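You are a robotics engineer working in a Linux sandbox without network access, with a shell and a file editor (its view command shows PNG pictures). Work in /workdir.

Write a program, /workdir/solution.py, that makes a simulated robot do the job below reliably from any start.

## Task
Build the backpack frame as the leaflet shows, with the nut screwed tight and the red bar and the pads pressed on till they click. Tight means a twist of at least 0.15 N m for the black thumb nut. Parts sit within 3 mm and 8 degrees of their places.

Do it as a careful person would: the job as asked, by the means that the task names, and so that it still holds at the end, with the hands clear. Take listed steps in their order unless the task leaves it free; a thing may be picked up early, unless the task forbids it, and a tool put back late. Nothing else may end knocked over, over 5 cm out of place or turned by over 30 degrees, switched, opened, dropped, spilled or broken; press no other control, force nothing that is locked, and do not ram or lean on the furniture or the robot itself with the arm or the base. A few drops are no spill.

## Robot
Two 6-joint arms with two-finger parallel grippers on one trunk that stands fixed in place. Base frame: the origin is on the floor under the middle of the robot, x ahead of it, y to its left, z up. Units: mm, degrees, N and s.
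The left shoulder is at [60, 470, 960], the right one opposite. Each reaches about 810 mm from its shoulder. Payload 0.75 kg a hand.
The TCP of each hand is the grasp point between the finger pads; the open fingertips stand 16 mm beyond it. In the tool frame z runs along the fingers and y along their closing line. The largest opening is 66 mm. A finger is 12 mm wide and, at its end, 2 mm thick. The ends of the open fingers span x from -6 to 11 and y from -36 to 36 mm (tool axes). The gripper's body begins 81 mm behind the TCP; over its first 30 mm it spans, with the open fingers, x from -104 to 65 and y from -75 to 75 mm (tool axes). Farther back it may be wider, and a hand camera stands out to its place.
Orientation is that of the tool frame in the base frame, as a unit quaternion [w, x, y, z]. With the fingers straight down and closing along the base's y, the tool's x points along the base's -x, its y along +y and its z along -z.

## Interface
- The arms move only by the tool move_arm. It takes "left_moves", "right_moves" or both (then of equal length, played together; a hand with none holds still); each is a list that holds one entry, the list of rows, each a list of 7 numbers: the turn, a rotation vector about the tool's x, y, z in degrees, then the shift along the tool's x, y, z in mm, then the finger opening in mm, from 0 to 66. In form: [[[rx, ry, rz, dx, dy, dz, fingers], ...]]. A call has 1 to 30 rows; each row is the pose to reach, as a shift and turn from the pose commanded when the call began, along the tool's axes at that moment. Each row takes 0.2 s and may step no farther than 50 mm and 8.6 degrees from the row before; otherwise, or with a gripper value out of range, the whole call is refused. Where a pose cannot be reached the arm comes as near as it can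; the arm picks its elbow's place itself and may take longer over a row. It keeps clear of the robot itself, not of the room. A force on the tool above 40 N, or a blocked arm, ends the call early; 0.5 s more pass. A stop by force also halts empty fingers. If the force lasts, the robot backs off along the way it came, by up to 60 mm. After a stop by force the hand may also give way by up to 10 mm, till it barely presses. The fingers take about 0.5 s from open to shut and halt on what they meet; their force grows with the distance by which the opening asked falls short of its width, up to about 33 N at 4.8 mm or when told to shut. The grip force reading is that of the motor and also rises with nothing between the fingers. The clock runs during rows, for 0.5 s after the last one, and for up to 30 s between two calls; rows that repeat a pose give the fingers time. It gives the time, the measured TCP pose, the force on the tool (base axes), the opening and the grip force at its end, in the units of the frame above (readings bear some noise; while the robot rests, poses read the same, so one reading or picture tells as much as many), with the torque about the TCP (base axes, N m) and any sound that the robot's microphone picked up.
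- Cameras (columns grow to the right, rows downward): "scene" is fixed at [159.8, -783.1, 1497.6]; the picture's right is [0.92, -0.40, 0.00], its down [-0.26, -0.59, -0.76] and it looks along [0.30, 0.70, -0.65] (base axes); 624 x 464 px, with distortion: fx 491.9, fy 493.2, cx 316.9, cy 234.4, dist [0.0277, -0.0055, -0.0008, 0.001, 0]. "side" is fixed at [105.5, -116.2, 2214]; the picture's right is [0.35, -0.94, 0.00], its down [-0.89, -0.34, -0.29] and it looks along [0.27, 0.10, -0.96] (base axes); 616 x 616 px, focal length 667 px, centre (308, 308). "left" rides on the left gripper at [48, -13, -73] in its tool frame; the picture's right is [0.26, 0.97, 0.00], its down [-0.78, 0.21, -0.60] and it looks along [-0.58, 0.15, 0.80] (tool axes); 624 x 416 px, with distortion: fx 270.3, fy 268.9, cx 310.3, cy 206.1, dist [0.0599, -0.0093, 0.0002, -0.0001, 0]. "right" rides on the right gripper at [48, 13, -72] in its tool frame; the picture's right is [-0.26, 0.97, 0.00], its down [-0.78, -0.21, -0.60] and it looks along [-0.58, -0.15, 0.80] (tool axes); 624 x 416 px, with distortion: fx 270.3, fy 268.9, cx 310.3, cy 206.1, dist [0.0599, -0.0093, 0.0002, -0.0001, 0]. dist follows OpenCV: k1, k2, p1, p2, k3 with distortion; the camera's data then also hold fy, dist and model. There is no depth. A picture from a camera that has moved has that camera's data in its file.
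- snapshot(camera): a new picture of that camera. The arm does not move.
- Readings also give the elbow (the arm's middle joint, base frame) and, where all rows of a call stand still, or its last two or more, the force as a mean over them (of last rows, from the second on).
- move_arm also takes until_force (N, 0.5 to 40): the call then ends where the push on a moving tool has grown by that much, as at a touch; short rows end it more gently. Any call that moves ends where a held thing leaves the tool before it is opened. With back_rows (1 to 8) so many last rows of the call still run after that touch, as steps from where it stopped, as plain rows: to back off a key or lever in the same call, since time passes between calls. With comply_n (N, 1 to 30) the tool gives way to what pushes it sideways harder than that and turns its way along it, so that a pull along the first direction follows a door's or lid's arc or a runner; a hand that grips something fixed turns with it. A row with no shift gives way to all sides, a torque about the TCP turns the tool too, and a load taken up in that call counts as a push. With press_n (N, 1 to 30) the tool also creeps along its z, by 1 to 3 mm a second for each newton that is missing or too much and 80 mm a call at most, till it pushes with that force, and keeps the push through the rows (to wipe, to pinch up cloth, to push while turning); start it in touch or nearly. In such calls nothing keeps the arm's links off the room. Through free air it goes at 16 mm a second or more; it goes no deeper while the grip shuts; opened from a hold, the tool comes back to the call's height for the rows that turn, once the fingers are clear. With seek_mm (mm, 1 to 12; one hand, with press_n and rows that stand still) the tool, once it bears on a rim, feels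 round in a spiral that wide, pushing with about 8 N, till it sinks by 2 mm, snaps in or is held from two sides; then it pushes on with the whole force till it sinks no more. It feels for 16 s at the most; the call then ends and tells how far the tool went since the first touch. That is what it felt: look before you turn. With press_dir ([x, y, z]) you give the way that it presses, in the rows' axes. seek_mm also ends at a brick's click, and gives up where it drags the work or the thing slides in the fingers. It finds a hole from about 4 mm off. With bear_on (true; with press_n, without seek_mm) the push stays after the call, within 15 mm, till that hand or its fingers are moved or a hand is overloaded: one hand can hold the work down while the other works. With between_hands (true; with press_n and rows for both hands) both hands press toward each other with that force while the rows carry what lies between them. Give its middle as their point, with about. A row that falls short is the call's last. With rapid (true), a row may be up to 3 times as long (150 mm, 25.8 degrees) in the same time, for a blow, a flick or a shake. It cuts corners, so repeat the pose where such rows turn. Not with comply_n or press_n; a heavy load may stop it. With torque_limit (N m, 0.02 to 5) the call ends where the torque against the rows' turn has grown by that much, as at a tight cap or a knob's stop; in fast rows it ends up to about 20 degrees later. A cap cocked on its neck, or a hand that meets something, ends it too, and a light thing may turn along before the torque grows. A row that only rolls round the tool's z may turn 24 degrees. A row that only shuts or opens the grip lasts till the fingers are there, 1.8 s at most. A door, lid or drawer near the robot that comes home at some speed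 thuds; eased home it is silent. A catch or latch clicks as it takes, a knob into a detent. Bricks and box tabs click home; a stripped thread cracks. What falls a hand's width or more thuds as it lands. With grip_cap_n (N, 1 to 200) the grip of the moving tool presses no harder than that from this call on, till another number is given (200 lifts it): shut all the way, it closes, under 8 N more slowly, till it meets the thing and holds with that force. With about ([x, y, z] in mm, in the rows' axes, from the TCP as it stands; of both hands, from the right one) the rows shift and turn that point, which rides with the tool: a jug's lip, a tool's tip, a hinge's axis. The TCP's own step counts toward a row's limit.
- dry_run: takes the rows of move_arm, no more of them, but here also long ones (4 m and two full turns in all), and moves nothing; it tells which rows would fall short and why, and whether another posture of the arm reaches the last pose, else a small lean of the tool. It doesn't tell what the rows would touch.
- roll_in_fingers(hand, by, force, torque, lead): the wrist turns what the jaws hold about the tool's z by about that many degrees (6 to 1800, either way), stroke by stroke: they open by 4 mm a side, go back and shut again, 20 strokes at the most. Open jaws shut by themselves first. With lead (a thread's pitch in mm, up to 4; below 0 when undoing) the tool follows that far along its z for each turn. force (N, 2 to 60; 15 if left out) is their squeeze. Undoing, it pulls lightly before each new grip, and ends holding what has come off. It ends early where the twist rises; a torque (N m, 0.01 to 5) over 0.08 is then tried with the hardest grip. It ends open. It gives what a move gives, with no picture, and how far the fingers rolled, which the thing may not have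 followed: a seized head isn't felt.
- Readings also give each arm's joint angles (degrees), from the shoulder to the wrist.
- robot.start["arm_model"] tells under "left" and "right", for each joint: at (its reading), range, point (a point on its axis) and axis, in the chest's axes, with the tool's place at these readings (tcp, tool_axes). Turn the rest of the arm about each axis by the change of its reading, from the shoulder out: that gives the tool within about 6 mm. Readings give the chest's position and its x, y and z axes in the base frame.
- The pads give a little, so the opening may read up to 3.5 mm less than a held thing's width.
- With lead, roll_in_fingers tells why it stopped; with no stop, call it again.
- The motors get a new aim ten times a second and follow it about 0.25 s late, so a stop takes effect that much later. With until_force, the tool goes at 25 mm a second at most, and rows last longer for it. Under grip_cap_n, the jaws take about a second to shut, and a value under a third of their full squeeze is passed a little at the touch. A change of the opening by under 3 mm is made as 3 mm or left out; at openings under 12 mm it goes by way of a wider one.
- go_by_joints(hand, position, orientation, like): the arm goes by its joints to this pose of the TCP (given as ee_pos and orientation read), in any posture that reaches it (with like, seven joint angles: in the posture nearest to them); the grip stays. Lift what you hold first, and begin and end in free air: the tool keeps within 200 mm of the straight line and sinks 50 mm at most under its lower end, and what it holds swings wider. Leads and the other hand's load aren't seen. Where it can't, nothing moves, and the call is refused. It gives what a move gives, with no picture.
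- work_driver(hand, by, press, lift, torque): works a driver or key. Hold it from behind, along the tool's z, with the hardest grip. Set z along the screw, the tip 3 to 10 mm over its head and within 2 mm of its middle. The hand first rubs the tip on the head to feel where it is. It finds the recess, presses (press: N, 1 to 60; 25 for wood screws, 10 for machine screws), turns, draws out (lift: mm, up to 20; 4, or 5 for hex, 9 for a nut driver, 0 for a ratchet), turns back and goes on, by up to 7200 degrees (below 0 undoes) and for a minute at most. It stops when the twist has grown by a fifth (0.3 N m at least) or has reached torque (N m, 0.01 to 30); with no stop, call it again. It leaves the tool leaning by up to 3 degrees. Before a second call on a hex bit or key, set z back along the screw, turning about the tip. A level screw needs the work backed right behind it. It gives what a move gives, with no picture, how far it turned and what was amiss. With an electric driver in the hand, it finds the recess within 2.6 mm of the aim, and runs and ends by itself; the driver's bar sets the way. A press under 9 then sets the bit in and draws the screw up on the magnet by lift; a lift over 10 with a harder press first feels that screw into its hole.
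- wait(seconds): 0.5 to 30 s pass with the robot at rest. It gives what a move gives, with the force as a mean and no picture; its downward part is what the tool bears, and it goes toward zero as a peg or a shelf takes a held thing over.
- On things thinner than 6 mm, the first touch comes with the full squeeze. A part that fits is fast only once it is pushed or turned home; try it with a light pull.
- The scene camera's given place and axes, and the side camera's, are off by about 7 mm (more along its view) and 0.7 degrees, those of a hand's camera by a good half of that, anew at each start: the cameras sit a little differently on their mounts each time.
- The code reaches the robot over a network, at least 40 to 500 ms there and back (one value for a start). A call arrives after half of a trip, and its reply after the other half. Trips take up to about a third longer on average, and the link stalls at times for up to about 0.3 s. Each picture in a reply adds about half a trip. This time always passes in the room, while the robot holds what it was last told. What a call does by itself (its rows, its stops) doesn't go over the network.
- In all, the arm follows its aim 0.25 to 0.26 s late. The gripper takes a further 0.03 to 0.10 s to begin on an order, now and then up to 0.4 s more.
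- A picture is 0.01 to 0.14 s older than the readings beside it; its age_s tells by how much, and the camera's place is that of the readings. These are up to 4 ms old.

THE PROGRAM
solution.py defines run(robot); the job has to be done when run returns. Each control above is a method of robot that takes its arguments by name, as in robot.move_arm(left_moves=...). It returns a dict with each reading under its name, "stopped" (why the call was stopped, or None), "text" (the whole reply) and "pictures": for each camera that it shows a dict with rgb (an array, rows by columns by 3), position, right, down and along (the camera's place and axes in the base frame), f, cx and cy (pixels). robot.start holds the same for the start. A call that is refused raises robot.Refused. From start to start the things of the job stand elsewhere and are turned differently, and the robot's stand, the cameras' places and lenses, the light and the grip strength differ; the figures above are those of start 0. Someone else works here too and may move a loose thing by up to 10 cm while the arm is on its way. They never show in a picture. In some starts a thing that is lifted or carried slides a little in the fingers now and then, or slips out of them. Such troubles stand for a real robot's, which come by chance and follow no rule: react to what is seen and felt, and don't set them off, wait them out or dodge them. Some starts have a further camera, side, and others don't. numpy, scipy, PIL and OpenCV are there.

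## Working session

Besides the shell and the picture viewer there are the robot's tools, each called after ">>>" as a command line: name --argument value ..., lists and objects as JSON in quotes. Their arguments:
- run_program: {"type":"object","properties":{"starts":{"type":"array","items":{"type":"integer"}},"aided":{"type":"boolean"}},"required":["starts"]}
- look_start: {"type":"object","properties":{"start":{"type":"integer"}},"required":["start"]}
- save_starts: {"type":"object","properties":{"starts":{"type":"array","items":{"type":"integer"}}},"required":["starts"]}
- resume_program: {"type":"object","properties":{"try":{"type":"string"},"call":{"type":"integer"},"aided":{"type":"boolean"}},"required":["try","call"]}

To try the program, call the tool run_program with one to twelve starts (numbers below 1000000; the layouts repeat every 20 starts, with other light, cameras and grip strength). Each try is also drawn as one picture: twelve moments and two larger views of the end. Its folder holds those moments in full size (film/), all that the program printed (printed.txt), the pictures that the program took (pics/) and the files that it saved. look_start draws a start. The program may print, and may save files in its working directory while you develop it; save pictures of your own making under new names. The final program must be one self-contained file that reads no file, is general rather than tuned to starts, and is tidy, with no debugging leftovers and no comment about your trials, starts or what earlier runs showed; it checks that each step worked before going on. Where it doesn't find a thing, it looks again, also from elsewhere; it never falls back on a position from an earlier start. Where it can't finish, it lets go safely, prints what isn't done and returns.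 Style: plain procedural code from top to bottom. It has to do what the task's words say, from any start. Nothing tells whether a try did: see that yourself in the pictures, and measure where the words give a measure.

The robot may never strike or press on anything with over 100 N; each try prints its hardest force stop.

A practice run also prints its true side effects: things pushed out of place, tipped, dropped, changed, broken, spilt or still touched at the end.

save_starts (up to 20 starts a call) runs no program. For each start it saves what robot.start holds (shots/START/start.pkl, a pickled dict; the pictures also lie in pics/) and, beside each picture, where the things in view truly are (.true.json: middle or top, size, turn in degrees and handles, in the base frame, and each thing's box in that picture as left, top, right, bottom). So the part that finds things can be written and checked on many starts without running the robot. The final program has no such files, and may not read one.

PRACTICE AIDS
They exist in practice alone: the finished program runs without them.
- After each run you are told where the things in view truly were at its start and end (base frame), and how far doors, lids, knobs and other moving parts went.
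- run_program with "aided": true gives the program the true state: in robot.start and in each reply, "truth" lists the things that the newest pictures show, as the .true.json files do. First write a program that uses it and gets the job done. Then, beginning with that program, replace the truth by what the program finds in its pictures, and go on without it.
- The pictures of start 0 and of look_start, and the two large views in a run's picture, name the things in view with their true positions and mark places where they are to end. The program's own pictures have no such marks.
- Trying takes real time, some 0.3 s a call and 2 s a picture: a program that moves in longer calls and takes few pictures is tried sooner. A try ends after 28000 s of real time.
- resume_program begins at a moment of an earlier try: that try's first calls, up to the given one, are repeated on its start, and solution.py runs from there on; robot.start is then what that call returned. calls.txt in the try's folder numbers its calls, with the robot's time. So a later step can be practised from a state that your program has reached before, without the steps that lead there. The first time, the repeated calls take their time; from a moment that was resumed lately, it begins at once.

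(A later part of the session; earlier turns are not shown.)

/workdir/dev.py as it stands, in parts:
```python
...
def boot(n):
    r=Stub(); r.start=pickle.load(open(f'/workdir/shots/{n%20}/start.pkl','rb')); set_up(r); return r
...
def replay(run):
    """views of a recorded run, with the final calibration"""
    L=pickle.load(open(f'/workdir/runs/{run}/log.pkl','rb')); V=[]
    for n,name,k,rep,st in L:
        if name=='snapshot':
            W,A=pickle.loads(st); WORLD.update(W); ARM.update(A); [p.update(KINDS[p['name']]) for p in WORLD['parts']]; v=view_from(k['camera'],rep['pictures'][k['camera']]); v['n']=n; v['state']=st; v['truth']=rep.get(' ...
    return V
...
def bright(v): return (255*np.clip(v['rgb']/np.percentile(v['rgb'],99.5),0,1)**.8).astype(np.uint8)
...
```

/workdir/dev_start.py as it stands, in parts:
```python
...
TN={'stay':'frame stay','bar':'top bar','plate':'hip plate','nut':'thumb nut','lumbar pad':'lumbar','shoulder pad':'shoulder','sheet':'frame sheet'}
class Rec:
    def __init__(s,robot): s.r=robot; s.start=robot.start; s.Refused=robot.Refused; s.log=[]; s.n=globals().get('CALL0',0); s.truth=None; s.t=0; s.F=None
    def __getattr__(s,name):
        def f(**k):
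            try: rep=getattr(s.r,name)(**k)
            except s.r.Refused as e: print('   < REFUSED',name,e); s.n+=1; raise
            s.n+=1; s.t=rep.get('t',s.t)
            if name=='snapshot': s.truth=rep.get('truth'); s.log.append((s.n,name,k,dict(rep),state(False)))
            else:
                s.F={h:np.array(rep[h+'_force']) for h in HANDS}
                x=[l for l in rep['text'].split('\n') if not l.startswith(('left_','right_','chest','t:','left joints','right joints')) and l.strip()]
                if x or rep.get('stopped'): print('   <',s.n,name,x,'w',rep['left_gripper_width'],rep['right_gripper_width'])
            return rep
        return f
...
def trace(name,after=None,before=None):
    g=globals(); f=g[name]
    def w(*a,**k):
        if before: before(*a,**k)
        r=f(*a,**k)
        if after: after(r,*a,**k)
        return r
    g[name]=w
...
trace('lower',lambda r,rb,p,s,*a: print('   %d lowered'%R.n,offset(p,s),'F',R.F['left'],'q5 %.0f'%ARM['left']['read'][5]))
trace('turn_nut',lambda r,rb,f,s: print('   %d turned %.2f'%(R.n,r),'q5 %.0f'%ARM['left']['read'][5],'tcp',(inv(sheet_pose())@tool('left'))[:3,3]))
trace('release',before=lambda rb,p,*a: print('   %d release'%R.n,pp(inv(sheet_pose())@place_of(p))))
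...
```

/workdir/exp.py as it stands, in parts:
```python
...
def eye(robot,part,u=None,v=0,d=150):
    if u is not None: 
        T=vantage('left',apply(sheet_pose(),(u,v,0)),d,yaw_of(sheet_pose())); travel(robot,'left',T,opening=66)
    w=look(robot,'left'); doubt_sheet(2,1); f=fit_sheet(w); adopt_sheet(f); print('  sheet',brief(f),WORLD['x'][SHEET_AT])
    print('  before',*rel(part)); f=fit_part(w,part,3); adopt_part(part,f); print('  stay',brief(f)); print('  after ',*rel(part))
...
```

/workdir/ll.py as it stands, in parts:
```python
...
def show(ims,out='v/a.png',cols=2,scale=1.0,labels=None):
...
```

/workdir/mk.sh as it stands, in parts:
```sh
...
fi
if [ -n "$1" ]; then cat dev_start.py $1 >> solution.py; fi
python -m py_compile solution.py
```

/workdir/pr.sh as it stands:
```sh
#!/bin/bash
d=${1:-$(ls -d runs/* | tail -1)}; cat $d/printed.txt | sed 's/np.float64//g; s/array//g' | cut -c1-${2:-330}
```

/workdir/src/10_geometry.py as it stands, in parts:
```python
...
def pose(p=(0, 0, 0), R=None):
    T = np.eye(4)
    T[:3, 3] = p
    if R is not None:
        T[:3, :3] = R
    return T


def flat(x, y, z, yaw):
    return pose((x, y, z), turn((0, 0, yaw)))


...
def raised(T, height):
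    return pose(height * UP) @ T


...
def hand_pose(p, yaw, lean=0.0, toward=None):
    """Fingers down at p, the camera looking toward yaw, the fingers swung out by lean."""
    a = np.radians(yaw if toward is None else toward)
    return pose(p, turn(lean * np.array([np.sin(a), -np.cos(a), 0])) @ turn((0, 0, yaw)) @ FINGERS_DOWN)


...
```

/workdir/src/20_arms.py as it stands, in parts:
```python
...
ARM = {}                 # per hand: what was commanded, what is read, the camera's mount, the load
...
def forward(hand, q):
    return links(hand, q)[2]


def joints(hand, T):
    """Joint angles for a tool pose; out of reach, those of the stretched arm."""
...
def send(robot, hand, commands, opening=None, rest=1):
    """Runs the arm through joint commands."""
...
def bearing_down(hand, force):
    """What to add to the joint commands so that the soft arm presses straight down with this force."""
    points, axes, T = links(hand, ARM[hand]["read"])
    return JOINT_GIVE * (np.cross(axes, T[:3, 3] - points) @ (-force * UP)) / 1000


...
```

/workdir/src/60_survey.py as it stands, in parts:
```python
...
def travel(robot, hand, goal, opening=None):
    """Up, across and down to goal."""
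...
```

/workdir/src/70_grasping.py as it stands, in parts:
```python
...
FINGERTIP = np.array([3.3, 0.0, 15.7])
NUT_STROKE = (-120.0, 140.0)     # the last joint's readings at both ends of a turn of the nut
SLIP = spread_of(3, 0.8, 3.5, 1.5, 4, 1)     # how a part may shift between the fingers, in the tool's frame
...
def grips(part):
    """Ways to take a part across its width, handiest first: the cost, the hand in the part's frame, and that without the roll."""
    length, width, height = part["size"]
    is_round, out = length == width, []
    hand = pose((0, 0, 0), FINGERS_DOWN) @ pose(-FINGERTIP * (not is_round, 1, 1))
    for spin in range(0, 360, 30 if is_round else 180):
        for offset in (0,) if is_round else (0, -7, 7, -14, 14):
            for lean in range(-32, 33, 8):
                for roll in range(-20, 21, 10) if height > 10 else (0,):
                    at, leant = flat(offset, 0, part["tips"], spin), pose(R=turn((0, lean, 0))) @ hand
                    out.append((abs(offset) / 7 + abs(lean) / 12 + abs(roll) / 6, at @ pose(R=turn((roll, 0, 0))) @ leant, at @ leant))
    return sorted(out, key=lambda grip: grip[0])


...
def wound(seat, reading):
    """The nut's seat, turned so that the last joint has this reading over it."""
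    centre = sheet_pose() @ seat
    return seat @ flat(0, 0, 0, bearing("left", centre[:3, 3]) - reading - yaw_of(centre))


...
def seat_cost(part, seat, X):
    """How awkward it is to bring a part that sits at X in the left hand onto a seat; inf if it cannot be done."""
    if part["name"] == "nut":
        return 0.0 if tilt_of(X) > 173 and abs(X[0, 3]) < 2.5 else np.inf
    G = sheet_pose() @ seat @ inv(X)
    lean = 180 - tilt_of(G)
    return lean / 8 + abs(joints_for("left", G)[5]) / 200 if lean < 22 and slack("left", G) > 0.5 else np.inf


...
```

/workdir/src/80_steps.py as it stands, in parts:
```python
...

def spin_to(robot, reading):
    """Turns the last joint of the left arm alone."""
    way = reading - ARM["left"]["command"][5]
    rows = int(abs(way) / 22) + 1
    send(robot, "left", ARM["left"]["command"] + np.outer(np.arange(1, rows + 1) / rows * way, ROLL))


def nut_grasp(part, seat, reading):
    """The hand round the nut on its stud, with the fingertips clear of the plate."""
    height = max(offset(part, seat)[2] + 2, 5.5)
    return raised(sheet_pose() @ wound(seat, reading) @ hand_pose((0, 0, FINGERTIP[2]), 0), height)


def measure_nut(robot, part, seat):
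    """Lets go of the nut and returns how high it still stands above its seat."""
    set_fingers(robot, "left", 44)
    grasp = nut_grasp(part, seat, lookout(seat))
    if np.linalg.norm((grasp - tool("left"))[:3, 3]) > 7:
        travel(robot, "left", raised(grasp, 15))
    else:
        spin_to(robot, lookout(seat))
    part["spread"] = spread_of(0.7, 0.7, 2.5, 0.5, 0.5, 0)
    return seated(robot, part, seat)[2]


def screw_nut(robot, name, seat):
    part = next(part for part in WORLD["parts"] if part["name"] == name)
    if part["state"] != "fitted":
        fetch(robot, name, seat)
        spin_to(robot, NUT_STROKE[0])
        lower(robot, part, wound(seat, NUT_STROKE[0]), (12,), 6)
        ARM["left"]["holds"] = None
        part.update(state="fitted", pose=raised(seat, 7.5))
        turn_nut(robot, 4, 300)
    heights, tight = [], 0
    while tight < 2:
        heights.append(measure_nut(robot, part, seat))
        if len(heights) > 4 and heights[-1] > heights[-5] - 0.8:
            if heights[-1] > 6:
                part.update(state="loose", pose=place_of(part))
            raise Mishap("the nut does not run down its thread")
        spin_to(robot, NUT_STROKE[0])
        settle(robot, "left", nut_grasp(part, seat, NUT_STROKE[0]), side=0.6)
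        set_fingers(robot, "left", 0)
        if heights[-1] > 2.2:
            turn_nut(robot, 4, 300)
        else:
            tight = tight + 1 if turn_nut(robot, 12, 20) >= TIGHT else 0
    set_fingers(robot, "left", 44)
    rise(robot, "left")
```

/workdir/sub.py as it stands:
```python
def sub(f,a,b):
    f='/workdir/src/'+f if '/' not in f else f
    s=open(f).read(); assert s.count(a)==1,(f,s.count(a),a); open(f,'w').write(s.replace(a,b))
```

```bash
cd /workdir && ./pr.sh runs/024_start13 190 | grep -B6 -A22 "Trying again: the nut is not" ; ./pr.sh runs/024_start6 190 | grep -B5 -A10 "held thing left"; ./pr.sh runs/024_start7 190 | grep -B4 -A8 "Trying again"
```

```text
   225 lowered [-0.2  0.2  0.3 -0.1  0.3 -0.0] F [ 2.2 -3.1  8.8] q5 -42
   225 release [-82.2  -0.2  13.3]/90.0/0.3
   229 sheet True 149 0.92 [ 0.2 -0.2 -0.4 -0.0 -0.0  0.0] -> [ 375.0  -15.0  743.1 -100.9] [372, -18, 755]/-101/0
   229 seated 143 1.00 [-0.0 -0.3  0.2  0.2 -0.1  0.0] [-0.2 -0.1  0.6  0.1  0.2 -0.0] | [387, 63, 759]/-101/0
==== nut
checkpoint job4 229 t 470.3
Trying again: the nut is not where it was
  survey left 2 
     nut [ 522.9  225.1  747.7]/0.3/2.9 0.88
   240 again nut 53 1.00 [-0.5  0.1  1.1 -0.4  1.0 -0.0] 1.2 [ 522.4  225.2  748.7]/0.3/1.9 | [517, 223, 754]/-91/0
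   243 grip miss [ 2.0  2.4  0.3] open 41 lean 0 w 24.0 q5 -1
   245 held True 39 0.89 [-0.6  0.2 -0.7  0.2  2.2  0.0] X [-1.5  0.2 17.5] [-0.4 -0.2] w 24.0 | [517, 222, 796]/-91/0
   247 sheet True 158 0.94 [ 0.1  0.3  0.0 -0.0 -0.0 -0.0] -> [ 375.2  -15.1  743.1 -100.9] [372, -18, 755]/-101/0
   247 held True 35 0.82 [ 1.2  0.0 -0.1 -0.1 -1.4 -0.0] X [-2.8  0.2 17.6] [ 1.0 -0.1] w 23.6 | [382, 63, 795]/-167/1
   250 release [-170.1   99.3   -3.4]/-4.4/0.8
  laid down nut [ 506.0  134.0  740.1]/-105.0/0.0
Trying again: the nut sits badly in the fingers
   255 again nut 50 1.00 [ 0.9 -0.8  1.2  0.8 -0.7 -0.0] 1.7 [ 505.0  133.3  741.2]/-105.0/1.1 | [501, 131, 746]/-171/0
   263 grip miss [ 1.3 -0.2  0.4] open 41 lean 0 w 24.4 q5 6
   265 held True 43 0.96 [ 0.3 -0.2 -1.2 -0.1  0.6 -0.0] X [-1.3 -0.2 20.6] [ 0.1  0.1] w 24.4 | [500, 130, 795]/-171/0
   267 sheet True 141 0.93 [-0.3 -0.3 -0.0 -0.0  0.0 -0.1] -> [ 375.1  -14.8  743.1 -101.0] [372, -18, 755]/-101/0
   267 held True 37 0.83 [-0.3 -0.0  0.3 -0.3  0.2  0.0] X [-1.0 -0.2 20.3] [-0.2  0.4] w 24.4 | [386, 61, 798]/133/0
      off [ 1.1 -0.4 29.8 -0.1  0.3  0.1]
   270 sheet True 29 1.00 [ 0.0  0.1 -0.0  0.0 -0.0  0.0] -> [ 375.1  -14.9  743.1 -101.0] [372, -18, 755]/-101/0
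   270 held True 31 0.78 [-1.1 -0.5  1.0 -0.6  1.4 -0.0] X [ 0.1 -0.6 19.3] [-1.6  1.0] w 23.4 | [387, 63, 779]/-76/1
      off [-1.3 -0.5 12.6 -1.0  1.7  0.2]
   273 lowered [-0.0 -0.0  8.5 -1.1  1.5 -0.0] F [-0.3 -0.4  9.7] q5 -122
   277 turned 0.00 q5 140 tcp [-82.7   2.2  46.0]
   280 sheet True 205 0.94 [-0.6  0.8  0.2 -0.0  0.0 -0.0] -> [ 376.1  -14.5  743.1 -101.0] [373, -17, 755]/-101/0
   315 sheet True 170 0.86 [ 0.3 -1.0 -0.0 -0.0  0.0  0.3] -> [ 443.5   95.8  743.5 -124.8] [440, 95, 755]/-125/0
   315 seated 39 0.81 [-0.0 -0.1 -1.0 -0.0  0.0 -0.0] [-0.6 -0.4  0.5  0.0  0.1 -0.0] | [487, 162, 768]/122/0
   326 turned 0.31 q5 -56 tcp [-82.4  -0.3  38.8]
   329 sheet True 185 0.85 [-0.2 -0.4 -0.1 -0.1  0.0 -0.1] -> [ 443.3   96.1  743.5 -124.9] [440, 95, 755]/-125/0
   329 seated 36 0.88 [ 0.1  0.0 -0.4  0.0  0.0 -0.0] [-0.6 -0.4  0.1  0.0  0.1 -0.0] | [487, 162, 768]/55/0
   < 341 move_arm ['stopped in row 4 (left hand): the held thing left the tool; the commanded pose is now the measured one'] w 0.0 66.1
Trying again: the left arm stopped short
   348 sheet True 158 0.87 [-6.2  6.7 -0.0 -0.0 -0.0 -1.9] -> [ 452.4   97.4  743.5 -126.8] [449, 96, 755]/-127/0
   348 seated 38 0.89 [ 0.3 -0.1  0.6  0.0 -0.0 -0.0] [-0.4 -0.5  0.6  0.0  0.1 -0.0] | [498, 162, 768]/48/0
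   357 turned 0.37 q5 -106 tcp [-80.5   0.3  38.9]
   360 sheet True 176 0.85 [-0.6 -0.8  0.2 -0.0 -0.0  0.0] -> [ 452.3   98.2  743.5 -126.8] [449, 97, 755]/-127/0
   360 seated 41 0.85 [-0.1  0.2 -0.5  0.0  0.0  0.0] [-0.4 -0.4  0.2  0.1  0.1 -0.0] | [498, 163, 768]/47/0
   373 turned 0.36 q5 -106 tcp [-81.3   0.3  38.1]
==== lumbar pad
checkpoint job5 375 t 746.9
   378 again lumbar pad 87 0.85 [-0.5 -1.3  0.8 -0.0 -0.7  0.1] 1.6 [ 384.6  284.1  748.2]/84.5/0.2 | [381, 283, 759]/175/0
  slide [ 417.5  -26.8 -153.9] [ 417.5   -6.8 -163.9] 3
   125 sheet True 233 0.96 [ 0.1  0.8  0.1  0.1  0.0 -0.1] -> [ 417.7  -27.4  743.1 -154.0] [416, -26, 755]/-153/0
   134 grip miss [ 1.2 -0.1  0.2] open 32 lean 0 w 19.3 q5 101
   139 sheet True 228 0.99 [ 0.1 -0.1 -0.2 -0.0  0.0 -0.1] -> [ 416.8   -7.6  743.1 -163.4] [415, -7, 755]/-163/0
Trying again: the bar is not where it was
  survey left 2 
     bar [ 489.4  240.4  747.9]/-0.6/1.2 0.91
   150 again bar 117 0.77 [-0.3  0.1 -1.5  0.7  0.7 -0.1] 1.6 [ 489.7  240.4  746.5]/-0.7/0.5 | [486, 241, 756]/-90/0
   156 grip miss [ 0.8  0.2  0.3] open 50 lean 0 w 32.5 q5 -25
   158 held True 138 0.87 [ 0.0  0.2 -0.6  0.3 -0.2  0.3] X [  2.7   0.2  21.2] [ 0.1 -0.3] w 32.5 | [485, 241, 799]/-90/0
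   160 sheet True 100 0.93 [-0.2  0.3  0.5  0.0  0.1  0.0] -> [ 416.9   -7.8  743.1 -163.4] [415, -7, 755]/-163/0
   160 held True 140 0.89 [ 0.2 -0.0 -0.3 -0.0 -0.1 -0.1] X [  2.5   0.2  21.5] [ 0.2 -0.3] w 32.5 | [296, -44, 798]/-163/1
      off [ 0.4 -3.1 45.6 -0.3  0.2 -0.1]
```

```bash
cd /workdir && sed -n 316,348p runs/024_start6/calls.txt | tr '\n' ';'; cat > t.py <<'E'
exec(open('dev.py').read())
boot(0)
V=[v for v in replay('024_start6') if v['n'] in (315,329,348,360)]
ll.show([bright(v) for v in V])
E
python t.py
```

```text
316 641.7 s move_arm;317 643.0 s move_arm;318 645.2 s move_arm;319 647.4 s move_arm;320 648.8 s move_arm;321 650.1 s move_arm;322 651.9 s move_arm;323 653.7 s move_arm;324 655.4 s move_arm;325 657.0 s move_arm;326 658.1 s move_arm;327 659.5 s move_arm;328 661.9 s move_arm;329 662.1 s snapshot;330 665.6 s move_arm;331 667.0 s move_arm;332 669.1 s move_arm;333 670.5 s move_arm;334 671.9 s move_arm;335 673.6 s move_arm;336 675.2 s move_arm;337 676.8 s move_arm;338 678.3 s move_arm;339 679.9 s move_arm;340 681.5 s move_arm;341 683.2 s move_arm;342 684.2 s go_by_joints;343 685.5 s move_arm;344 687.5 s move_arm;345 688.9 s move_arm;346 694.2 s move_arm;347 695.8 s move_arm;348 696.0 s snapshot;
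```

View /workdir/v/a.png

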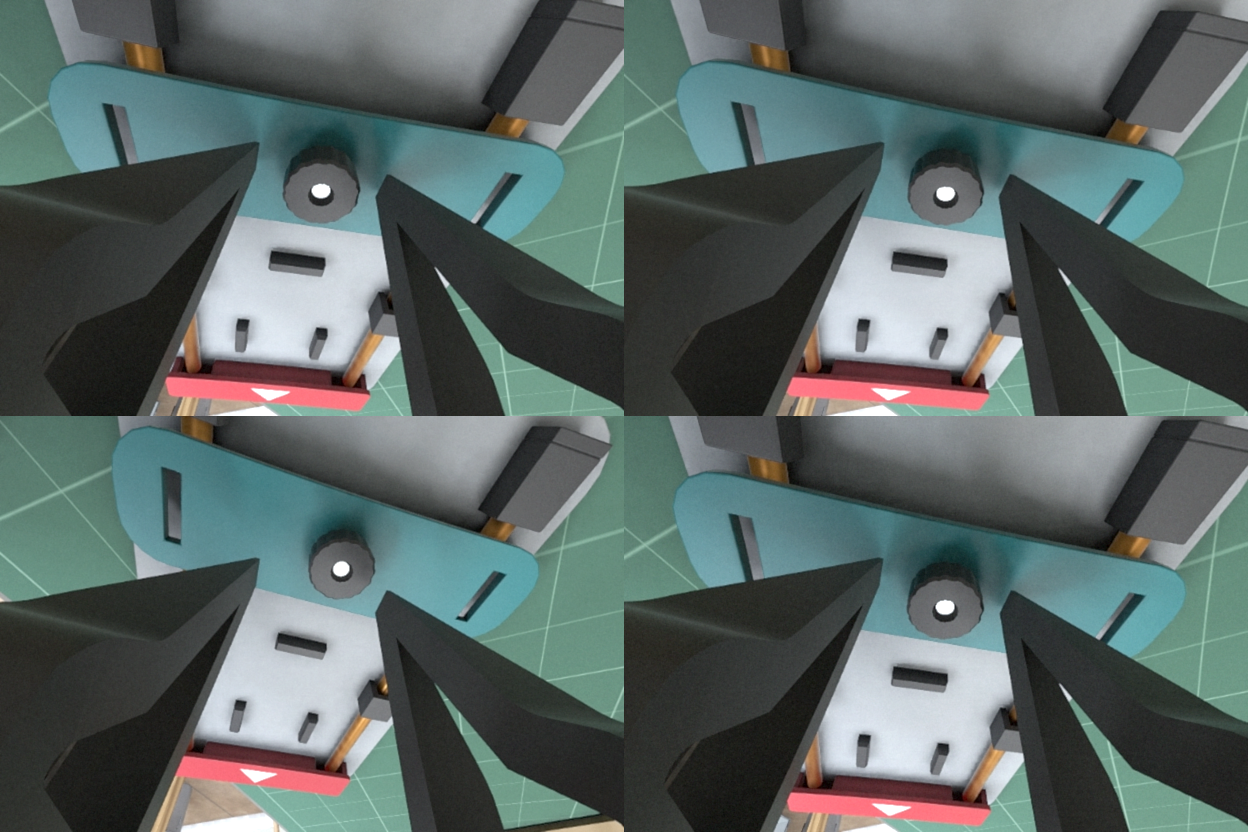

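```bash
cd /workdir && python - <<'E'
from sub import sub
sub('70_grasping.py','''pose(-FINGERTIP * (not is_round, 1, 1))''','''pose(-(NUT_HOLD if is_round else FINGERTIP))''')
sub('70_grasping.py','''NUT_STROKE = ''','''NUT_HOLD = np.array([2.0, 0.0, 15.7])     # the nut is held between the pads' middle and the last joint's axis
NUT_STROKE = ''')
sub('70_grasping.py','''abs(X[0, 3]) < 2.5 else''','''abs(X[0, 3] - NUT_HOLD[0]) < 3.5 else''')
s=open('src/80_steps.py').read()
a=s.index('TIGHT = '); b=s.index('def spin_to')
s=s[:a]+'''# Twists as read at the wrist, in N m.  Both leave the 0.15 that is asked for after the joint's friction;
# the lower one counts where the fingers slide round the nut before they reach the higher.
TIGHT, SLIDING = 0.28, 0.23
ROLL = np.eye(6)[5]


def turn_nut(robot, force, stride, hold=NUT_HOLD):
    """One stroke about the nut's axis, pressing down so that the sheet stays put; returns whether the nut felt tight."""
    arm, push, felt = ARM["left"], bearing_down("left", force), [0.0]
    send(robot, "left", [arm["command"] + push / 2, arm["command"] + push])
    while max(felt) < TIGHT and np.sum(np.array(felt) > SLIDING) < 2 and arm["command"][5] < NUT_STROKE[1] - 5:
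        step = min(stride / 2 if felt[-1] > TIGHT / 2 else stride, NUT_STROKE[1] - arm["command"][5])
        axis, angles = forward("left", arm["command"]) @ pose(hold), np.linspace(0, step, int(step / 8) + 2)[1:]
        send(robot, "left", [joints("left", axis @ flat(0, 0, 0, angle) @ pose(-hold)) for angle in angles], rest=2)
        felt.append(-arm["torque"] @ forward("left", arm["read"])[:3, 2])
    send(robot, "left", [arm["command"] - push + ROLL * (arm["read"] - arm["command"])])
    return max(felt) > SLIDING


'''+s[b:]
open('src/80_steps.py','w').write(s)
sub('80_steps.py','''wound(seat, reading) @ hand_pose((0, 0, FINGERTIP[2]), 0), height)''','''wound(seat, reading) @ hand_pose((0, 0, 0), 0) @ pose(-NUT_HOLD), height)''')
sub('80_steps.py','''[:3, 3]) > 7:
        travel(robot, "left", raised(grasp, 15))''','''[:3, 3]) > 10:
        travel(robot, "left", raised(grasp, 15))''')
sub('80_steps.py','''        ARM["left"]["holds"] = None
        part.update(state="fitted", pose=raised(seat, 7.5))
        turn_nut(robot, 4, 300)
''','''        ARM["left"]["holds"], hold = None, part["pose"][:3, 3]
        part.update(state="fitted", pose=raised(seat, 7.5))
        turn_nut(robot, 4, 300, hold)
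''')
sub('80_steps.py','''turn_nut(robot, 12, 20) >= TIGHT else 0''','''turn_nut(robot, 12, 10 if tight else 20) else 0''')
s=open('dev_start.py').read()
s=s.replace("trace('turn_nut',lambda r,rb,f,s: print('   %d turned %.2f'%(R.n,r),","trace('turn_nut',lambda r,rb,f,s,*a: print('   %d turned %s'%(R.n,r),' '.join('%.2f'%t for t in R.tq[-6:-1] if f>5),")
s=s.replace("s.F=None","s.F=None; s.tq=[]").replace("                s.F={h:","                s.tq.append(rep['left_wrist_torque'][2])\n                s.F={h:")
s=s.replace("class Rec:","""TRACE=open('trace.txt','w',buffering=1); _print=print
def print(*a):
    _print(*a,file=TRACE)
    if str(a[0]).startswith(('Try','Stop','The','Trace')): _print(*a)
class Rec:""")
open('dev_start.py','w').write(s)
E
sed -i 's/printed.txt/trace.txt/' pr.sh
cat > an.sh <<'E'
#!/bin/bash
for r in runs/$1_*; do echo "== $r"; ./pr.sh $r 170 | grep "Trying again\|Stopped\|Traceback\|REFUSED\|laid down\|search sheet\|[dt] False\|  < .*\(stop\|reach\|thud\|crack\|left the\)"; done
E
chmod +x an.sh; ./mk.sh none.py
```

```text
(no output)
```

>>> run_program --starts '[22,23,25,28,29,30,32,35,36,39,34,20]' --aided true

```text
start 22: the program did not end by itself; ended at 95 s after 43 calls; force stops 0; side effects: none; picture: runs/025_start22/film.png
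truly, at the start (base frame, mm): frame stay middle [505.0, -365.0, 761.0], turned 89.0 degrees; frame stay middle [504.0, -425.0, 761.0], turned 89.0 degrees; teal hip plate middle [541.0, 363.0, 758.0], turned -93.0 degrees; red top bar middle [540.0, 278.0, 756.0], turned -93.0 degrees; black thumb nut middle [404.0, 279.0, 754.0], turned -3.0 degrees; shoulder pad middle [409.0, 374.0, 757.0], turned -93.0 degrees; shoulder pad middle [346.0, 378.0, 757.0], turned -93.0 degrees; lumbar pad middle [321.0, 258.0, 759.0], turned -106.0 degrees; backpack frame sheet middle [470.0, 30.0, 755.0], turned -90.0 degrees; pad board middle [478.0, 322.0, 748.0], turned -93.0 degrees; stay board middle [504.0, -396.0, 750.0], turned -91.0 degrees; leaflet middle [772.0, -52.0, 873.0], turned -87.0 degrees
truly, at the end (base frame, mm): frame stay middle [505.0, -365.0, 761.0], turned 89.0 degrees; frame stay middle [504.0, -425.0, 761.0], turned 89.0 degrees; teal hip plate middle [541.0, 363.0, 758.0], turned -93.0 degrees; red top bar middle [540.0, 278.0, 756.0], turned -93.0 degrees; black thumb nut middle [404.0, 279.0, 754.0], turned -3.0 degrees; shoulder pad middle [409.0, 374.0, 757.0], turned -93.0 degrees; shoulder pad middle [346.0, 378.0, 757.0], turned -93.0 degrees; lumbar pad middle [321.0, 258.0, 759.0], turned -106.0 degrees; stay board middle [504.0, -396.0, 750.0], turned -91.0 degrees; pad board middle [478.0, 322.0, 748.0], turned -93.0 degrees; teal cord lock barrel middle [610.0, -695.0, 764.0], turned -90.0 degrees; backpack frame sheet middle [470.0, 30.0, 755.0], turned -90.0 degrees

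start 23: the program ran to its end; ended at 335 s after 130 calls; force stops 0; side effects: none; picture: runs/025_start23/film.png
truly, at the start (base frame, mm): frame stay middle [594.0, -354.0, 761.0], turned 97.0 degrees; frame stay middle [601.0, -413.0, 761.0], turned 97.0 degrees; teal hip plate middle [598.0, 373.0, 758.0], turned -89.0 degrees; red top bar middle [605.0, 288.0, 756.0], turned -89.0 degrees; black thumb nut middle [496.0, 251.0, 754.0], turned 126.0 degrees; shoulder pad middle [466.0, 373.0, 757.0], turned -89.0 degrees; shoulder pad middle [403.0, 372.0, 757.0], turned -89.0 degrees; lumbar pad middle [420.0, 277.0, 759.0], turned 1.0 degrees; pad board middle [539.0, 327.0, 748.0], turned -89.0 degrees; backpack frame sheet middle [520.0, 30.0, 755.0], turned -90.0 degrees
truly, at the end (base frame, mm): frame stay middle [501.0, -150.0, 747.0], turned 142.0 degrees; frame stay middle [601.0, -413.0, 761.0], turned 97.0 degrees; teal hip plate middle [598.0, 373.0, 758.0], turned -89.0 degrees; red top bar middle [604.0, 288.0, 756.0], turned -89.0 degrees; black thumb nut middle [496.0, 251.0, 754.0], turned 126.0 degrees; shoulder pad middle [466.0, 373.0, 757.0], turned -89.0 degrees; shoulder pad middle [403.0, 372.0, 757.0], turned -89.0 degrees; lumbar pad middle [420.0, 278.0, 759.0], turned 1.0 degrees; pad board middle [539.0, 327.0, 748.0], turned -89.0 degrees; stay board middle [598.0, -385.0, 750.0], turned -83.0 degrees; backpack frame sheet middle [478.0, 75.0, 755.0], turned -100.0 degrees; teal cord lock barrel middle [660.0, -695.0, 764.0], turned -90.0 degrees
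Trying again: the stay slipped out of the fingers
Trying again: the stay slipped out of the fingers
Stopped, as not found: stay. Not done: stay, stay, bar, plate, nut, lumbar pad, shoulder pad, shoulder pad.

start 25: the program ran to its end; ended at 1047 s after 479 calls; force stops 0; side effects: none; picture: runs/025_start25/film.png
truly, at the start (base frame, mm): frame stay middle [577.0, -288.0, 761.0], turned 105.0 degrees; frame stay middle [593.0, -346.0, 761.0], turned 105.0 degrees; teal hip plate middle [630.0, 400.0, 758.0], turned -90.0 degrees; red top bar middle [635.0, 315.0, 756.0], turned -90.0 degrees; black thumb nut middle [518.0, 293.0, 754.0], turned 90.0 degrees; shoulder pad middle [498.0, 403.0, 757.0], turned -90.0 degrees; shoulder pad middle [428.0, 396.0, 757.0], turned -22.0 degrees; lumbar pad middle [450.0, 308.0, 759.0], turned 0.0 degrees; backpack frame sheet middle [570.0, 80.0, 755.0], turned -90.0 degrees; pad board middle [570.0, 355.0, 748.0], turned -90.0 degrees; stay board middle [585.0, -318.0, 750.0], turned -75.0 degrees
truly, at the end (base frame, mm): frame stay middle [507.0, 87.0, 749.0], turned 180.0 degrees; frame stay middle [631.0, 87.0, 749.0], turned -180.0 degrees; teal hip plate middle [569.0, 159.0, 759.0], turned -90.0 degrees; red top bar middle [570.0, -45.0, 752.0], turned -90.0 degrees; black thumb nut middle [569.0, 159.0, 768.0], turned -87.0 degrees; shoulder pad middle [543.0, 15.0, 753.0], turned 90.0 degrees; shoulder pad middle [597.0, 15.0, 753.0], turned 90.0 degrees; lumbar pad middle [569.0, 95.0, 755.0], turned 90.0 degrees; pad board middle [570.0, 355.0, 748.0], turned -90.0 degrees; stay board middle [585.0, -318.0, 750.0], turned -75.0 degrees; backpack frame sheet middle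 [569.0, 77.0, 755.0], turned -90.0 degrees; teal cord lock barrel middle [710.0, -645.0, 764.0], turned -90.0 degrees
The frame is built.

start 28: the program ran to its end; ended at 1368 s after 564 calls; force stops 0; side effects: none; picture: runs/025_start28/film.png
truly, at the start (base frame, mm): frame stay middle [557.0, -279.0, 761.0], turned 78.0 degrees; frame stay middle [545.0, -338.0, 761.0], turned 78.0 degrees; teal hip plate middle [630.0, 400.0, 758.0], turned -90.0 degrees; red top bar middle [635.0, 315.0, 756.0], turned -90.0 degrees; black thumb nut middle [518.0, 293.0, 754.0], turned 90.0 degrees; shoulder pad middle [498.0, 403.0, 757.0], turned -90.0 degrees; shoulder pad middle [411.0, 471.0, 753.0], turned 101.0 degrees; lumbar pad middle [427.0, 272.0, 759.0], turned 96.0 degrees; pad board middle [570.0, 355.0, 748.0], turned -90.0 degrees; backpack frame sheet middle [570.0, 80.0, 755.0], turned -90.0 degrees; stay board middle [551.0, -310.0, 750.0], turned -102.0 degrees
truly, at the end (base frame, mm): frame stay middle [500.0, 87.0, 749.0], turned 179.0 degrees; frame stay middle [624.0, 87.0, 749.0], turned 180.0 degrees; teal hip plate middle [563.0, 158.0, 759.0], turned -95.0 degrees; red top bar middle [561.0, -46.0, 752.0], turned -90.0 degrees; black thumb nut middle [562.0, 158.0, 768.0], turned -127.0 degrees; shoulder pad middle [589.0, 14.0, 753.0], turned 90.0 degrees; shoulder pad middle [535.0, 14.0, 753.0], turned 89.0 degrees; lumbar pad middle [562.0, 94.0, 755.0], turned 90.0 degrees; stay board middle [551.0, -310.0, 750.0], turned -102.0 degrees; pad board middle [570.0, 359.0, 748.0], turned -90.0 degrees; backpack frame sheet middle [562.0, 76.0, 755.0], turned -90.0 degrees; teal cord lock barrel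 middle [710.0, -645.0, 764.0], turned -90.0 degrees
Trying again: the sheet is not where it was
Trying again: the sheet is not where it was
Trying again: the shoulder pad is not where it was
The frame is built.

start 29: the program ran to its end; ended at 611 s after 249 calls; force stops 0; side effects: none; picture: runs/025_start29/film.png
truly, at the start (base frame, mm): frame stay middle [505.0, -336.0, 761.0], turned 101.0 degrees; frame stay middle [516.0, -395.0, 761.0], turned 101.0 degrees; teal hip plate middle [532.0, 360.0, 758.0], turned -89.0 degrees; red top bar middle [538.0, 275.0, 756.0], turned -89.0 degrees; black thumb nut middle [440.0, 205.0, 746.0], turned -180.0 degrees; shoulder pad middle [400.0, 361.0, 757.0], turned -89.0 degrees; shoulder pad middle [319.0, 331.0, 757.0], turned 177.0 degrees; lumbar pad middle [318.0, 218.0, 758.0], turned 142.0 degrees; pad board middle [472.0, 314.0, 748.0], turned -89.0 degrees; backpack frame sheet middle [470.0, 30.0, 755.0], turned -90.0 degrees
truly, at the end (base frame, mm): frame stay middle [441.0, 93.0, 749.0], turned 157.0 degrees; frame stay middle [520.0, -35.0, 749.0], turned 156.0 degrees; teal hip plate middle [532.0, 360.0, 758.0], turned -89.0 degrees; red top bar middle [538.0, 275.0, 756.0], turned -89.0 degrees; black thumb nut middle [440.0, 205.0, 746.0], turned -180.0 degrees; shoulder pad middle [400.0, 361.0, 757.0], turned -89.0 degrees; shoulder pad middle [319.0, 331.0, 757.0], turned 177.0 degrees; lumbar pad middle [318.0, 218.0, 758.0], turned 142.0 degrees; stay board middle [510.0, -366.0, 750.0], turned -79.0 degrees; pad board middle [472.0, 314.0, 748.0], turned -89.0 degrees; backpack frame sheet middle [494.0, 58.0, 755.0], turned -113.0 degrees; teal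 cord lock barrel middle [610.0, -695.0, 764.0], turned -90.0 degrees; red cord lock barrel middle [670.0, -695.0, 764.0], turned -90.0 degrees
Trying again: the stay slipped out of the fingers
Trying again: the sheet does not show
Trying again: the sheet does not show
Trying again: the sheet does not show
Trying again: the sheet does not show
Trying again: the sheet does not show
Trying again: the sheet does not show
Trying again: the sheet does not show
Stopped, as a step failed again and again. Not done: stay, bar, plate, nut, lumbar pad, shoulder pad, shoulder pad.

start 30: the program did not end by itself; ended at 132 s after 55 calls; force stops 0; side effects: none; picture: runs/025_start30/film.png
truly, at the start (base frame, mm): frame stay middle [501.0, -360.0, 761.0], turned 103.0 degrees; frame stay middle [514.0, -419.0, 761.0], turned 103.0 degrees; teal hip plate middle [530.0, 350.0, 758.0], turned -90.0 degrees; red top bar middle [547.0, 244.0, 756.0], turned 95.0 degrees; black thumb nut middle [413.0, 286.0, 754.0], turned -169.0 degrees; shoulder pad middle [398.0, 353.0, 757.0], turned -90.0 degrees; shoulder pad middle [306.0, 343.0, 755.0], turned 174.0 degrees; lumbar pad middle [330.0, 254.0, 759.0], turned 74.0 degrees; backpack frame sheet middle [470.0, 30.0, 755.0], turned -90.0 degrees; pad board middle [470.0, 305.0, 748.0], turned -90.0 degrees
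truly, at the end (base frame, mm): frame stay middle [501.0, -360.0, 761.0], turned 103.0 degrees; frame stay middle [514.0, -419.0, 761.0], turned 103.0 degrees; teal hip plate middle [530.0, 350.0, 758.0], turned -90.0 degrees; red top bar middle [547.0, 244.0, 756.0], turned 95.0 degrees; black thumb nut middle [413.0, 286.0, 754.0], turned -169.0 degrees; shoulder pad middle [398.0, 353.0, 757.0], turned -90.0 degrees; shoulder pad middle [306.0, 343.0, 755.0], turned 174.0 degrees; lumbar pad middle [330.0, 254.0, 759.0], turned 74.0 degrees; stay board middle [508.0, -391.0, 750.0], turned -77.0 degrees; backpack frame sheet middle [470.0, 30.0, 755.0], turned -90.0 degrees; pad board middle [470.0, 305.0, 748.0], turned -90.0 degrees; teal cord lock barrel middle [610.0, -695.0, 764.0], turned -90.0 degrees; red cord lock barrel middle [670.0, -695.0, 764.0], turned -90.0 degrees; barrel block middle [670.0, -695.0, 746.0], turned -90.0 degrees; leaflet middle [804.0, -35.0, 873.0], turned -97.0 degrees; lining middle [826.0, 337.0, 759.0], its own corners [[797.0, 398.0, 741.0], [723.0, 276.0, 752.0], [910.0, 333.0, 741.0], [832.0, 456.0, 741.0]], 30% lying open

start 32: the program ran to its end; ended at 138 s after 53 calls; force stops 0; side effects: none; picture: runs/025_start32/film.png
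truly, at the start (base frame, mm): frame stay middle [558.0, -375.0, 761.0], turned 70.0 degrees; frame stay middle [538.0, -431.0, 761.0], turned 70.0 degrees; teal hip plate middle [530.0, 350.0, 758.0], turned -90.0 degrees; red top bar middle [535.0, 265.0, 756.0], turned -90.0 degrees; black thumb nut middle [418.0, 243.0, 754.0], turned 90.0 degrees; shoulder pad middle [404.0, 376.0, 757.0], turned -115.0 degrees; shoulder pad middle [322.0, 179.0, 749.0], turned -42.0 degrees; lumbar pad middle [310.0, 271.0, 758.0], turned 83.0 degrees; pad board middle [470.0, 305.0, 748.0], turned -90.0 degrees; backpack frame sheet middle [470.0, 30.0, 755.0], turned -90.0 degrees; lining middle [826.0, 337.0, 759.0], its own corners [[797.0, 398.0, 741.0], [723.0, 276.0, 752.0], [910.0, 333.0, 741.0], [832.0, 456.0, 741.0]], 30% lying open
truly, at the end (base frame, mm): frame stay middle [558.0, -375.0, 761.0], turned 70.0 degrees; frame stay middle [538.0, -431.0, 761.0], turned 70.0 degrees; teal hip plate middle [530.0, 350.0, 758.0], turned -90.0 degrees; red top bar middle [535.0, 265.0, 756.0], turned -90.0 degrees; black thumb nut middle [418.0, 243.0, 754.0], turned 90.0 degrees; shoulder pad middle [404.0, 376.0, 757.0], turned -115.0 degrees; shoulder pad middle [322.0, 179.0, 749.0], turned -42.0 degrees; lumbar pad middle [310.0, 271.0, 758.0], turned 83.0 degrees; pad board middle [470.0, 305.0, 748.0], turned -90.0 degrees; stay board middle [548.0, -404.0, 750.0], turned -110.0 degrees; teal cord lock barrel middle [610.0, -695.0, 764.0], turned -90.0 degrees; backpack frame sheet middle [470.0, 30.0, 755.0], turned -90.0 degrees; red cord lock barrel middle [670.0, -695.0, 764.0], turned -90.0 degrees
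Stopped, as not found: lumbar pad. Not done: stay, stay, bar, plate, nut, lumbar pad, shoulder pad, shoulder pad.

start 35: the program ran to its end; ended at 1015 s after 456 calls; force stops 0; side effects: none; picture: runs/025_start35/film.png
truly, at the start (base frame, mm): frame stay middle [551.0, -286.0, 761.0], turned 66.0 degrees; frame stay middle [526.0, -340.0, 761.0], turned 66.0 degrees; teal hip plate middle [588.0, 471.0, 758.0], turned -91.0 degrees; red top bar middle [592.0, 386.0, 756.0], turned -91.0 degrees; black thumb nut middle [507.0, 331.0, 752.0], turned -142.0 degrees; shoulder pad middle [456.0, 476.0, 757.0], turned -91.0 degrees; shoulder pad middle [377.0, 467.0, 757.0], turned 163.0 degrees; lumbar pad middle [407.0, 381.0, 759.0], turned -1.0 degrees; backpack frame sheet middle [520.0, 130.0, 755.0], turned -90.0 degrees; pad board middle [528.0, 427.0, 748.0], turned -91.0 degrees
truly, at the end (base frame, mm): frame stay middle [459.0, 140.0, 749.0], turned 179.0 degrees; frame stay middle [582.0, 138.0, 749.0], turned 179.0 degrees; teal hip plate middle [521.0, 209.0, 759.0], turned -92.0 degrees; red top bar middle [518.0, 6.0, 752.0], turned -91.0 degrees; black thumb nut middle [521.0, 210.0, 768.0], turned -154.0 degrees; shoulder pad middle [492.0, 66.0, 753.0], turned -92.0 degrees; shoulder pad middle [546.0, 65.0, 753.0], turned 88.0 degrees; lumbar pad middle [520.0, 146.0, 755.0], turned 89.0 degrees; pad board middle [528.0, 427.0, 748.0], turned -91.0 degrees; stay board middle [538.0, -315.0, 750.0], turned -114.0 degrees; backpack frame sheet middle [520.0, 128.0, 755.0], turned -91.0 degrees; teal cord lock barrel middle [660.0, -595.0, 764.0], turned -90.0 degrees; red cord lock barrel middle [720.0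, -595.0, 764.0], turned -90.0 degrees; barrel block middle [720.0, -595.0, 746.0], turned -90.0 degrees
The frame is built.

start 36: the program did not end by itself; ended at 100 s after 43 calls; force stops 0; side effects: none; picture: runs/025_start36/film.png
truly, at the start (base frame, mm): frame stay middle [511.0, -371.0, 761.0], turned 83.0 degrees; frame stay middle [504.0, -430.0, 761.0], turned 83.0 degrees; teal hip plate middle [530.0, 350.0, 758.0], turned -90.0 degrees; red top bar middle [535.0, 265.0, 756.0], turned -90.0 degrees; black thumb nut middle [476.0, 219.0, 754.0], turned -75.0 degrees; shoulder pad middle [398.0, 353.0, 757.0], turned -90.0 degrees; shoulder pad middle [303.0, 368.0, 755.0], turned -62.0 degrees; lumbar pad middle [370.0, 244.0, 759.0], turned 17.0 degrees; pad board middle [470.0, 305.0, 748.0], turned -90.0 degrees; backpack frame sheet middle [470.0, 30.0, 755.0], turned -90.0 degrees
truly, at the end (base frame, mm): frame stay middle [511.0, -371.0, 761.0], turned 83.0 degrees; frame stay middle [504.0, -430.0, 761.0], turned 83.0 degrees; teal hip plate middle [530.0, 350.0, 758.0], turned -90.0 degrees; red top bar middle [535.0, 265.0, 756.0], turned -90.0 degrees; black thumb nut middle [476.0, 219.0, 754.0], turned -75.0 degrees; shoulder pad middle [398.0, 353.0, 757.0], turned -90.0 degrees; shoulder pad middle [303.0, 368.0, 755.0], turned -62.0 degrees; lumbar pad middle [370.0, 244.0, 759.0], turned 17.0 degrees; stay board middle [508.0, -402.0, 750.0], turned -97.0 degrees; pad board middle [470.0, 305.0, 748.0], turned -90.0 degrees; teal cord lock barrel middle [610.0, -695.0, 764.0], turned -90.0 degrees; backpack frame sheet middle [470.0, 30.0, 755.0], turned -90.0 degrees; red cord lock barrel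 middle [670.0, -695.0, 764.0], turned -90.0 degrees

start 39: the program ran to its end; ended at 1110 s after 495 calls; force stops 0; side effects: none; picture: runs/025_start39/film.png
truly, at the start (base frame, mm): frame stay middle [546.0, -305.0, 761.0], turned 110.0 degrees; frame stay middle [567.0, -361.0, 761.0], turned 110.0 degrees; teal hip plate middle [580.0, 400.0, 758.0], turned -90.0 degrees; red top bar middle [585.0, 315.0, 756.0], turned -90.0 degrees; black thumb nut middle [468.0, 293.0, 754.0], turned 90.0 degrees; shoulder pad middle [448.0, 403.0, 757.0], turned -90.0 degrees; shoulder pad middle [394.0, 484.0, 749.0], turned 12.0 degrees; lumbar pad middle [400.0, 308.0, 759.0], turned 0.0 degrees; pad board middle [520.0, 355.0, 748.0], turned -90.0 degrees; backpack frame sheet middle [520.0, 80.0, 755.0], turned -90.0 degrees; stay board middle [557.0, -334.0, 750.0], turned -70.0 degrees
truly, at the end (base frame, mm): frame stay middle [452.0, 88.0, 749.0], turned 180.0 degrees; frame stay middle [577.0, 91.0, 749.0], turned 179.0 degrees; teal hip plate middle [515.0, 162.0, 759.0], turned -86.0 degrees; red top bar middle [512.0, -42.0, 752.0], turned -90.0 degrees; black thumb nut middle [515.0, 162.0, 768.0], turned -117.0 degrees; shoulder pad middle [540.0, 18.0, 753.0], turned 90.0 degrees; shoulder pad middle [486.0, 18.0, 753.0], turned 90.0 degrees; lumbar pad middle [514.0, 98.0, 755.0], turned 89.0 degrees; pad board middle [520.0, 355.0, 748.0], turned -90.0 degrees; stay board middle [557.0, -334.0, 750.0], turned -70.0 degrees; backpack frame sheet middle [514.0, 80.0, 755.0], turned -91.0 degrees; teal cord lock barrel middle [660.0, -645.0, 764.0], turned -90.0 degrees
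Trying again: the shoulder pad did not click
The frame is built.

start 34: the program did not end by itself; ended at 97 s after 42 calls; force stops 0; side effects: none; picture: runs/025_start34/film.png
truly, at the start (base frame, mm): frame stay middle [569.0, -334.0, 761.0], turned 75.0 degrees; frame stay middle [554.0, -393.0, 761.0], turned 75.0 degrees; teal hip plate middle [630.0, 350.0, 758.0], turned -90.0 degrees; red top bar middle [524.0, 283.0, 756.0], turned 92.0 degrees; black thumb nut middle [626.0, 211.0, 752.0], turned 82.0 degrees; shoulder pad middle [498.0, 353.0, 757.0], turned -90.0 degrees; shoulder pad middle [497.0, 432.0, 749.0], turned -15.0 degrees; lumbar pad middle [417.0, 210.0, 757.0], turned -105.0 degrees; pad board middle [570.0, 305.0, 748.0], turned -90.0 degrees; backpack frame sheet middle [570.0, 30.0, 755.0], turned -90.0 degrees
truly, at the end (base frame, mm): frame stay middle [569.0, -334.0, 761.0], turned 75.0 degrees; frame stay middle [554.0, -393.0, 761.0], turned 75.0 degrees; teal hip plate middle [630.0, 350.0, 758.0], turned -90.0 degrees; red top bar middle [524.0, 283.0, 756.0], turned 92.0 degrees; black thumb nut middle [626.0, 211.0, 752.0], turned 82.0 degrees; shoulder pad middle [498.0, 353.0, 757.0], turned -90.0 degrees; shoulder pad middle [497.0, 432.0, 749.0], turned -15.0 degrees; lumbar pad middle [417.0, 210.0, 757.0], turned -105.0 degrees; stay board middle [561.0, -365.0, 750.0], turned -105.0 degrees; backpack frame sheet middle [570.0, 30.0, 755.0], turned -90.0 degrees; pad board middle [570.0, 305.0, 748.0], turned -90.0 degrees

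start 20: the program ran to its end; ended at 715 s after 274 calls; force stops 0; side effects: none; picture: runs/025_start20/film.png
truly, at the start (base frame, mm): frame stay middle [585.0, -385.0, 761.0], turned 66.0 degrees; frame stay middle [560.0, -440.0, 761.0], turned 66.0 degrees; teal hip plate middle [591.0, 372.0, 758.0], turned -94.0 degrees; red top bar middle [591.0, 287.0, 756.0], turned -94.0 degrees; black thumb nut middle [480.0, 293.0, 754.0], turned 68.0 degrees; shoulder pad middle [460.0, 384.0, 757.0], turned -94.0 degrees; shoulder pad middle [374.0, 395.0, 756.0], turned 106.0 degrees; lumbar pad middle [387.0, 297.0, 759.0], turned -14.0 degrees; pad board middle [528.0, 331.0, 748.0], turned -94.0 degrees; backpack frame sheet middle [520.0, 30.0, 755.0], turned -90.0 degrees
truly, at the end (base frame, mm): frame stay middle [518.0, -139.0, 748.0], turned 165.0 degrees; frame stay middle [560.0, -440.0, 761.0], turned 66.0 degrees; teal hip plate middle [591.0, 372.0, 758.0], turned -94.0 degrees; red top bar middle [413.0, 162.0, 748.0], turned -46.0 degrees; black thumb nut middle [480.0, 293.0, 754.0], turned 68.0 degrees; shoulder pad middle [460.0, 384.0, 757.0], turned -94.0 degrees; shoulder pad middle [374.0, 394.0, 756.0], turned 106.0 degrees; lumbar pad middle [387.0, 297.0, 759.0], turned -14.0 degrees; pad board middle [528.0, 331.0, 748.0], turned -94.0 degrees; stay board middle [572.0, -414.0, 750.0], turned -114.0 degrees; teal cord lock barrel middle [660.0, -695.0, 764.0], turned -90.0 degrees
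Trying again: the stay slipped out of the fingers
Trying again: the stay is not where it was
Trying again: the stay is not where it was
Trying again: the stay is not where it was
Trying again: the stay is not where it was
Stopped, as the sheet does not come to where it is needed. Not done: stay, stay, bar, plate, nut, lumbar pad, shoulder pad, shoulder pad.
```

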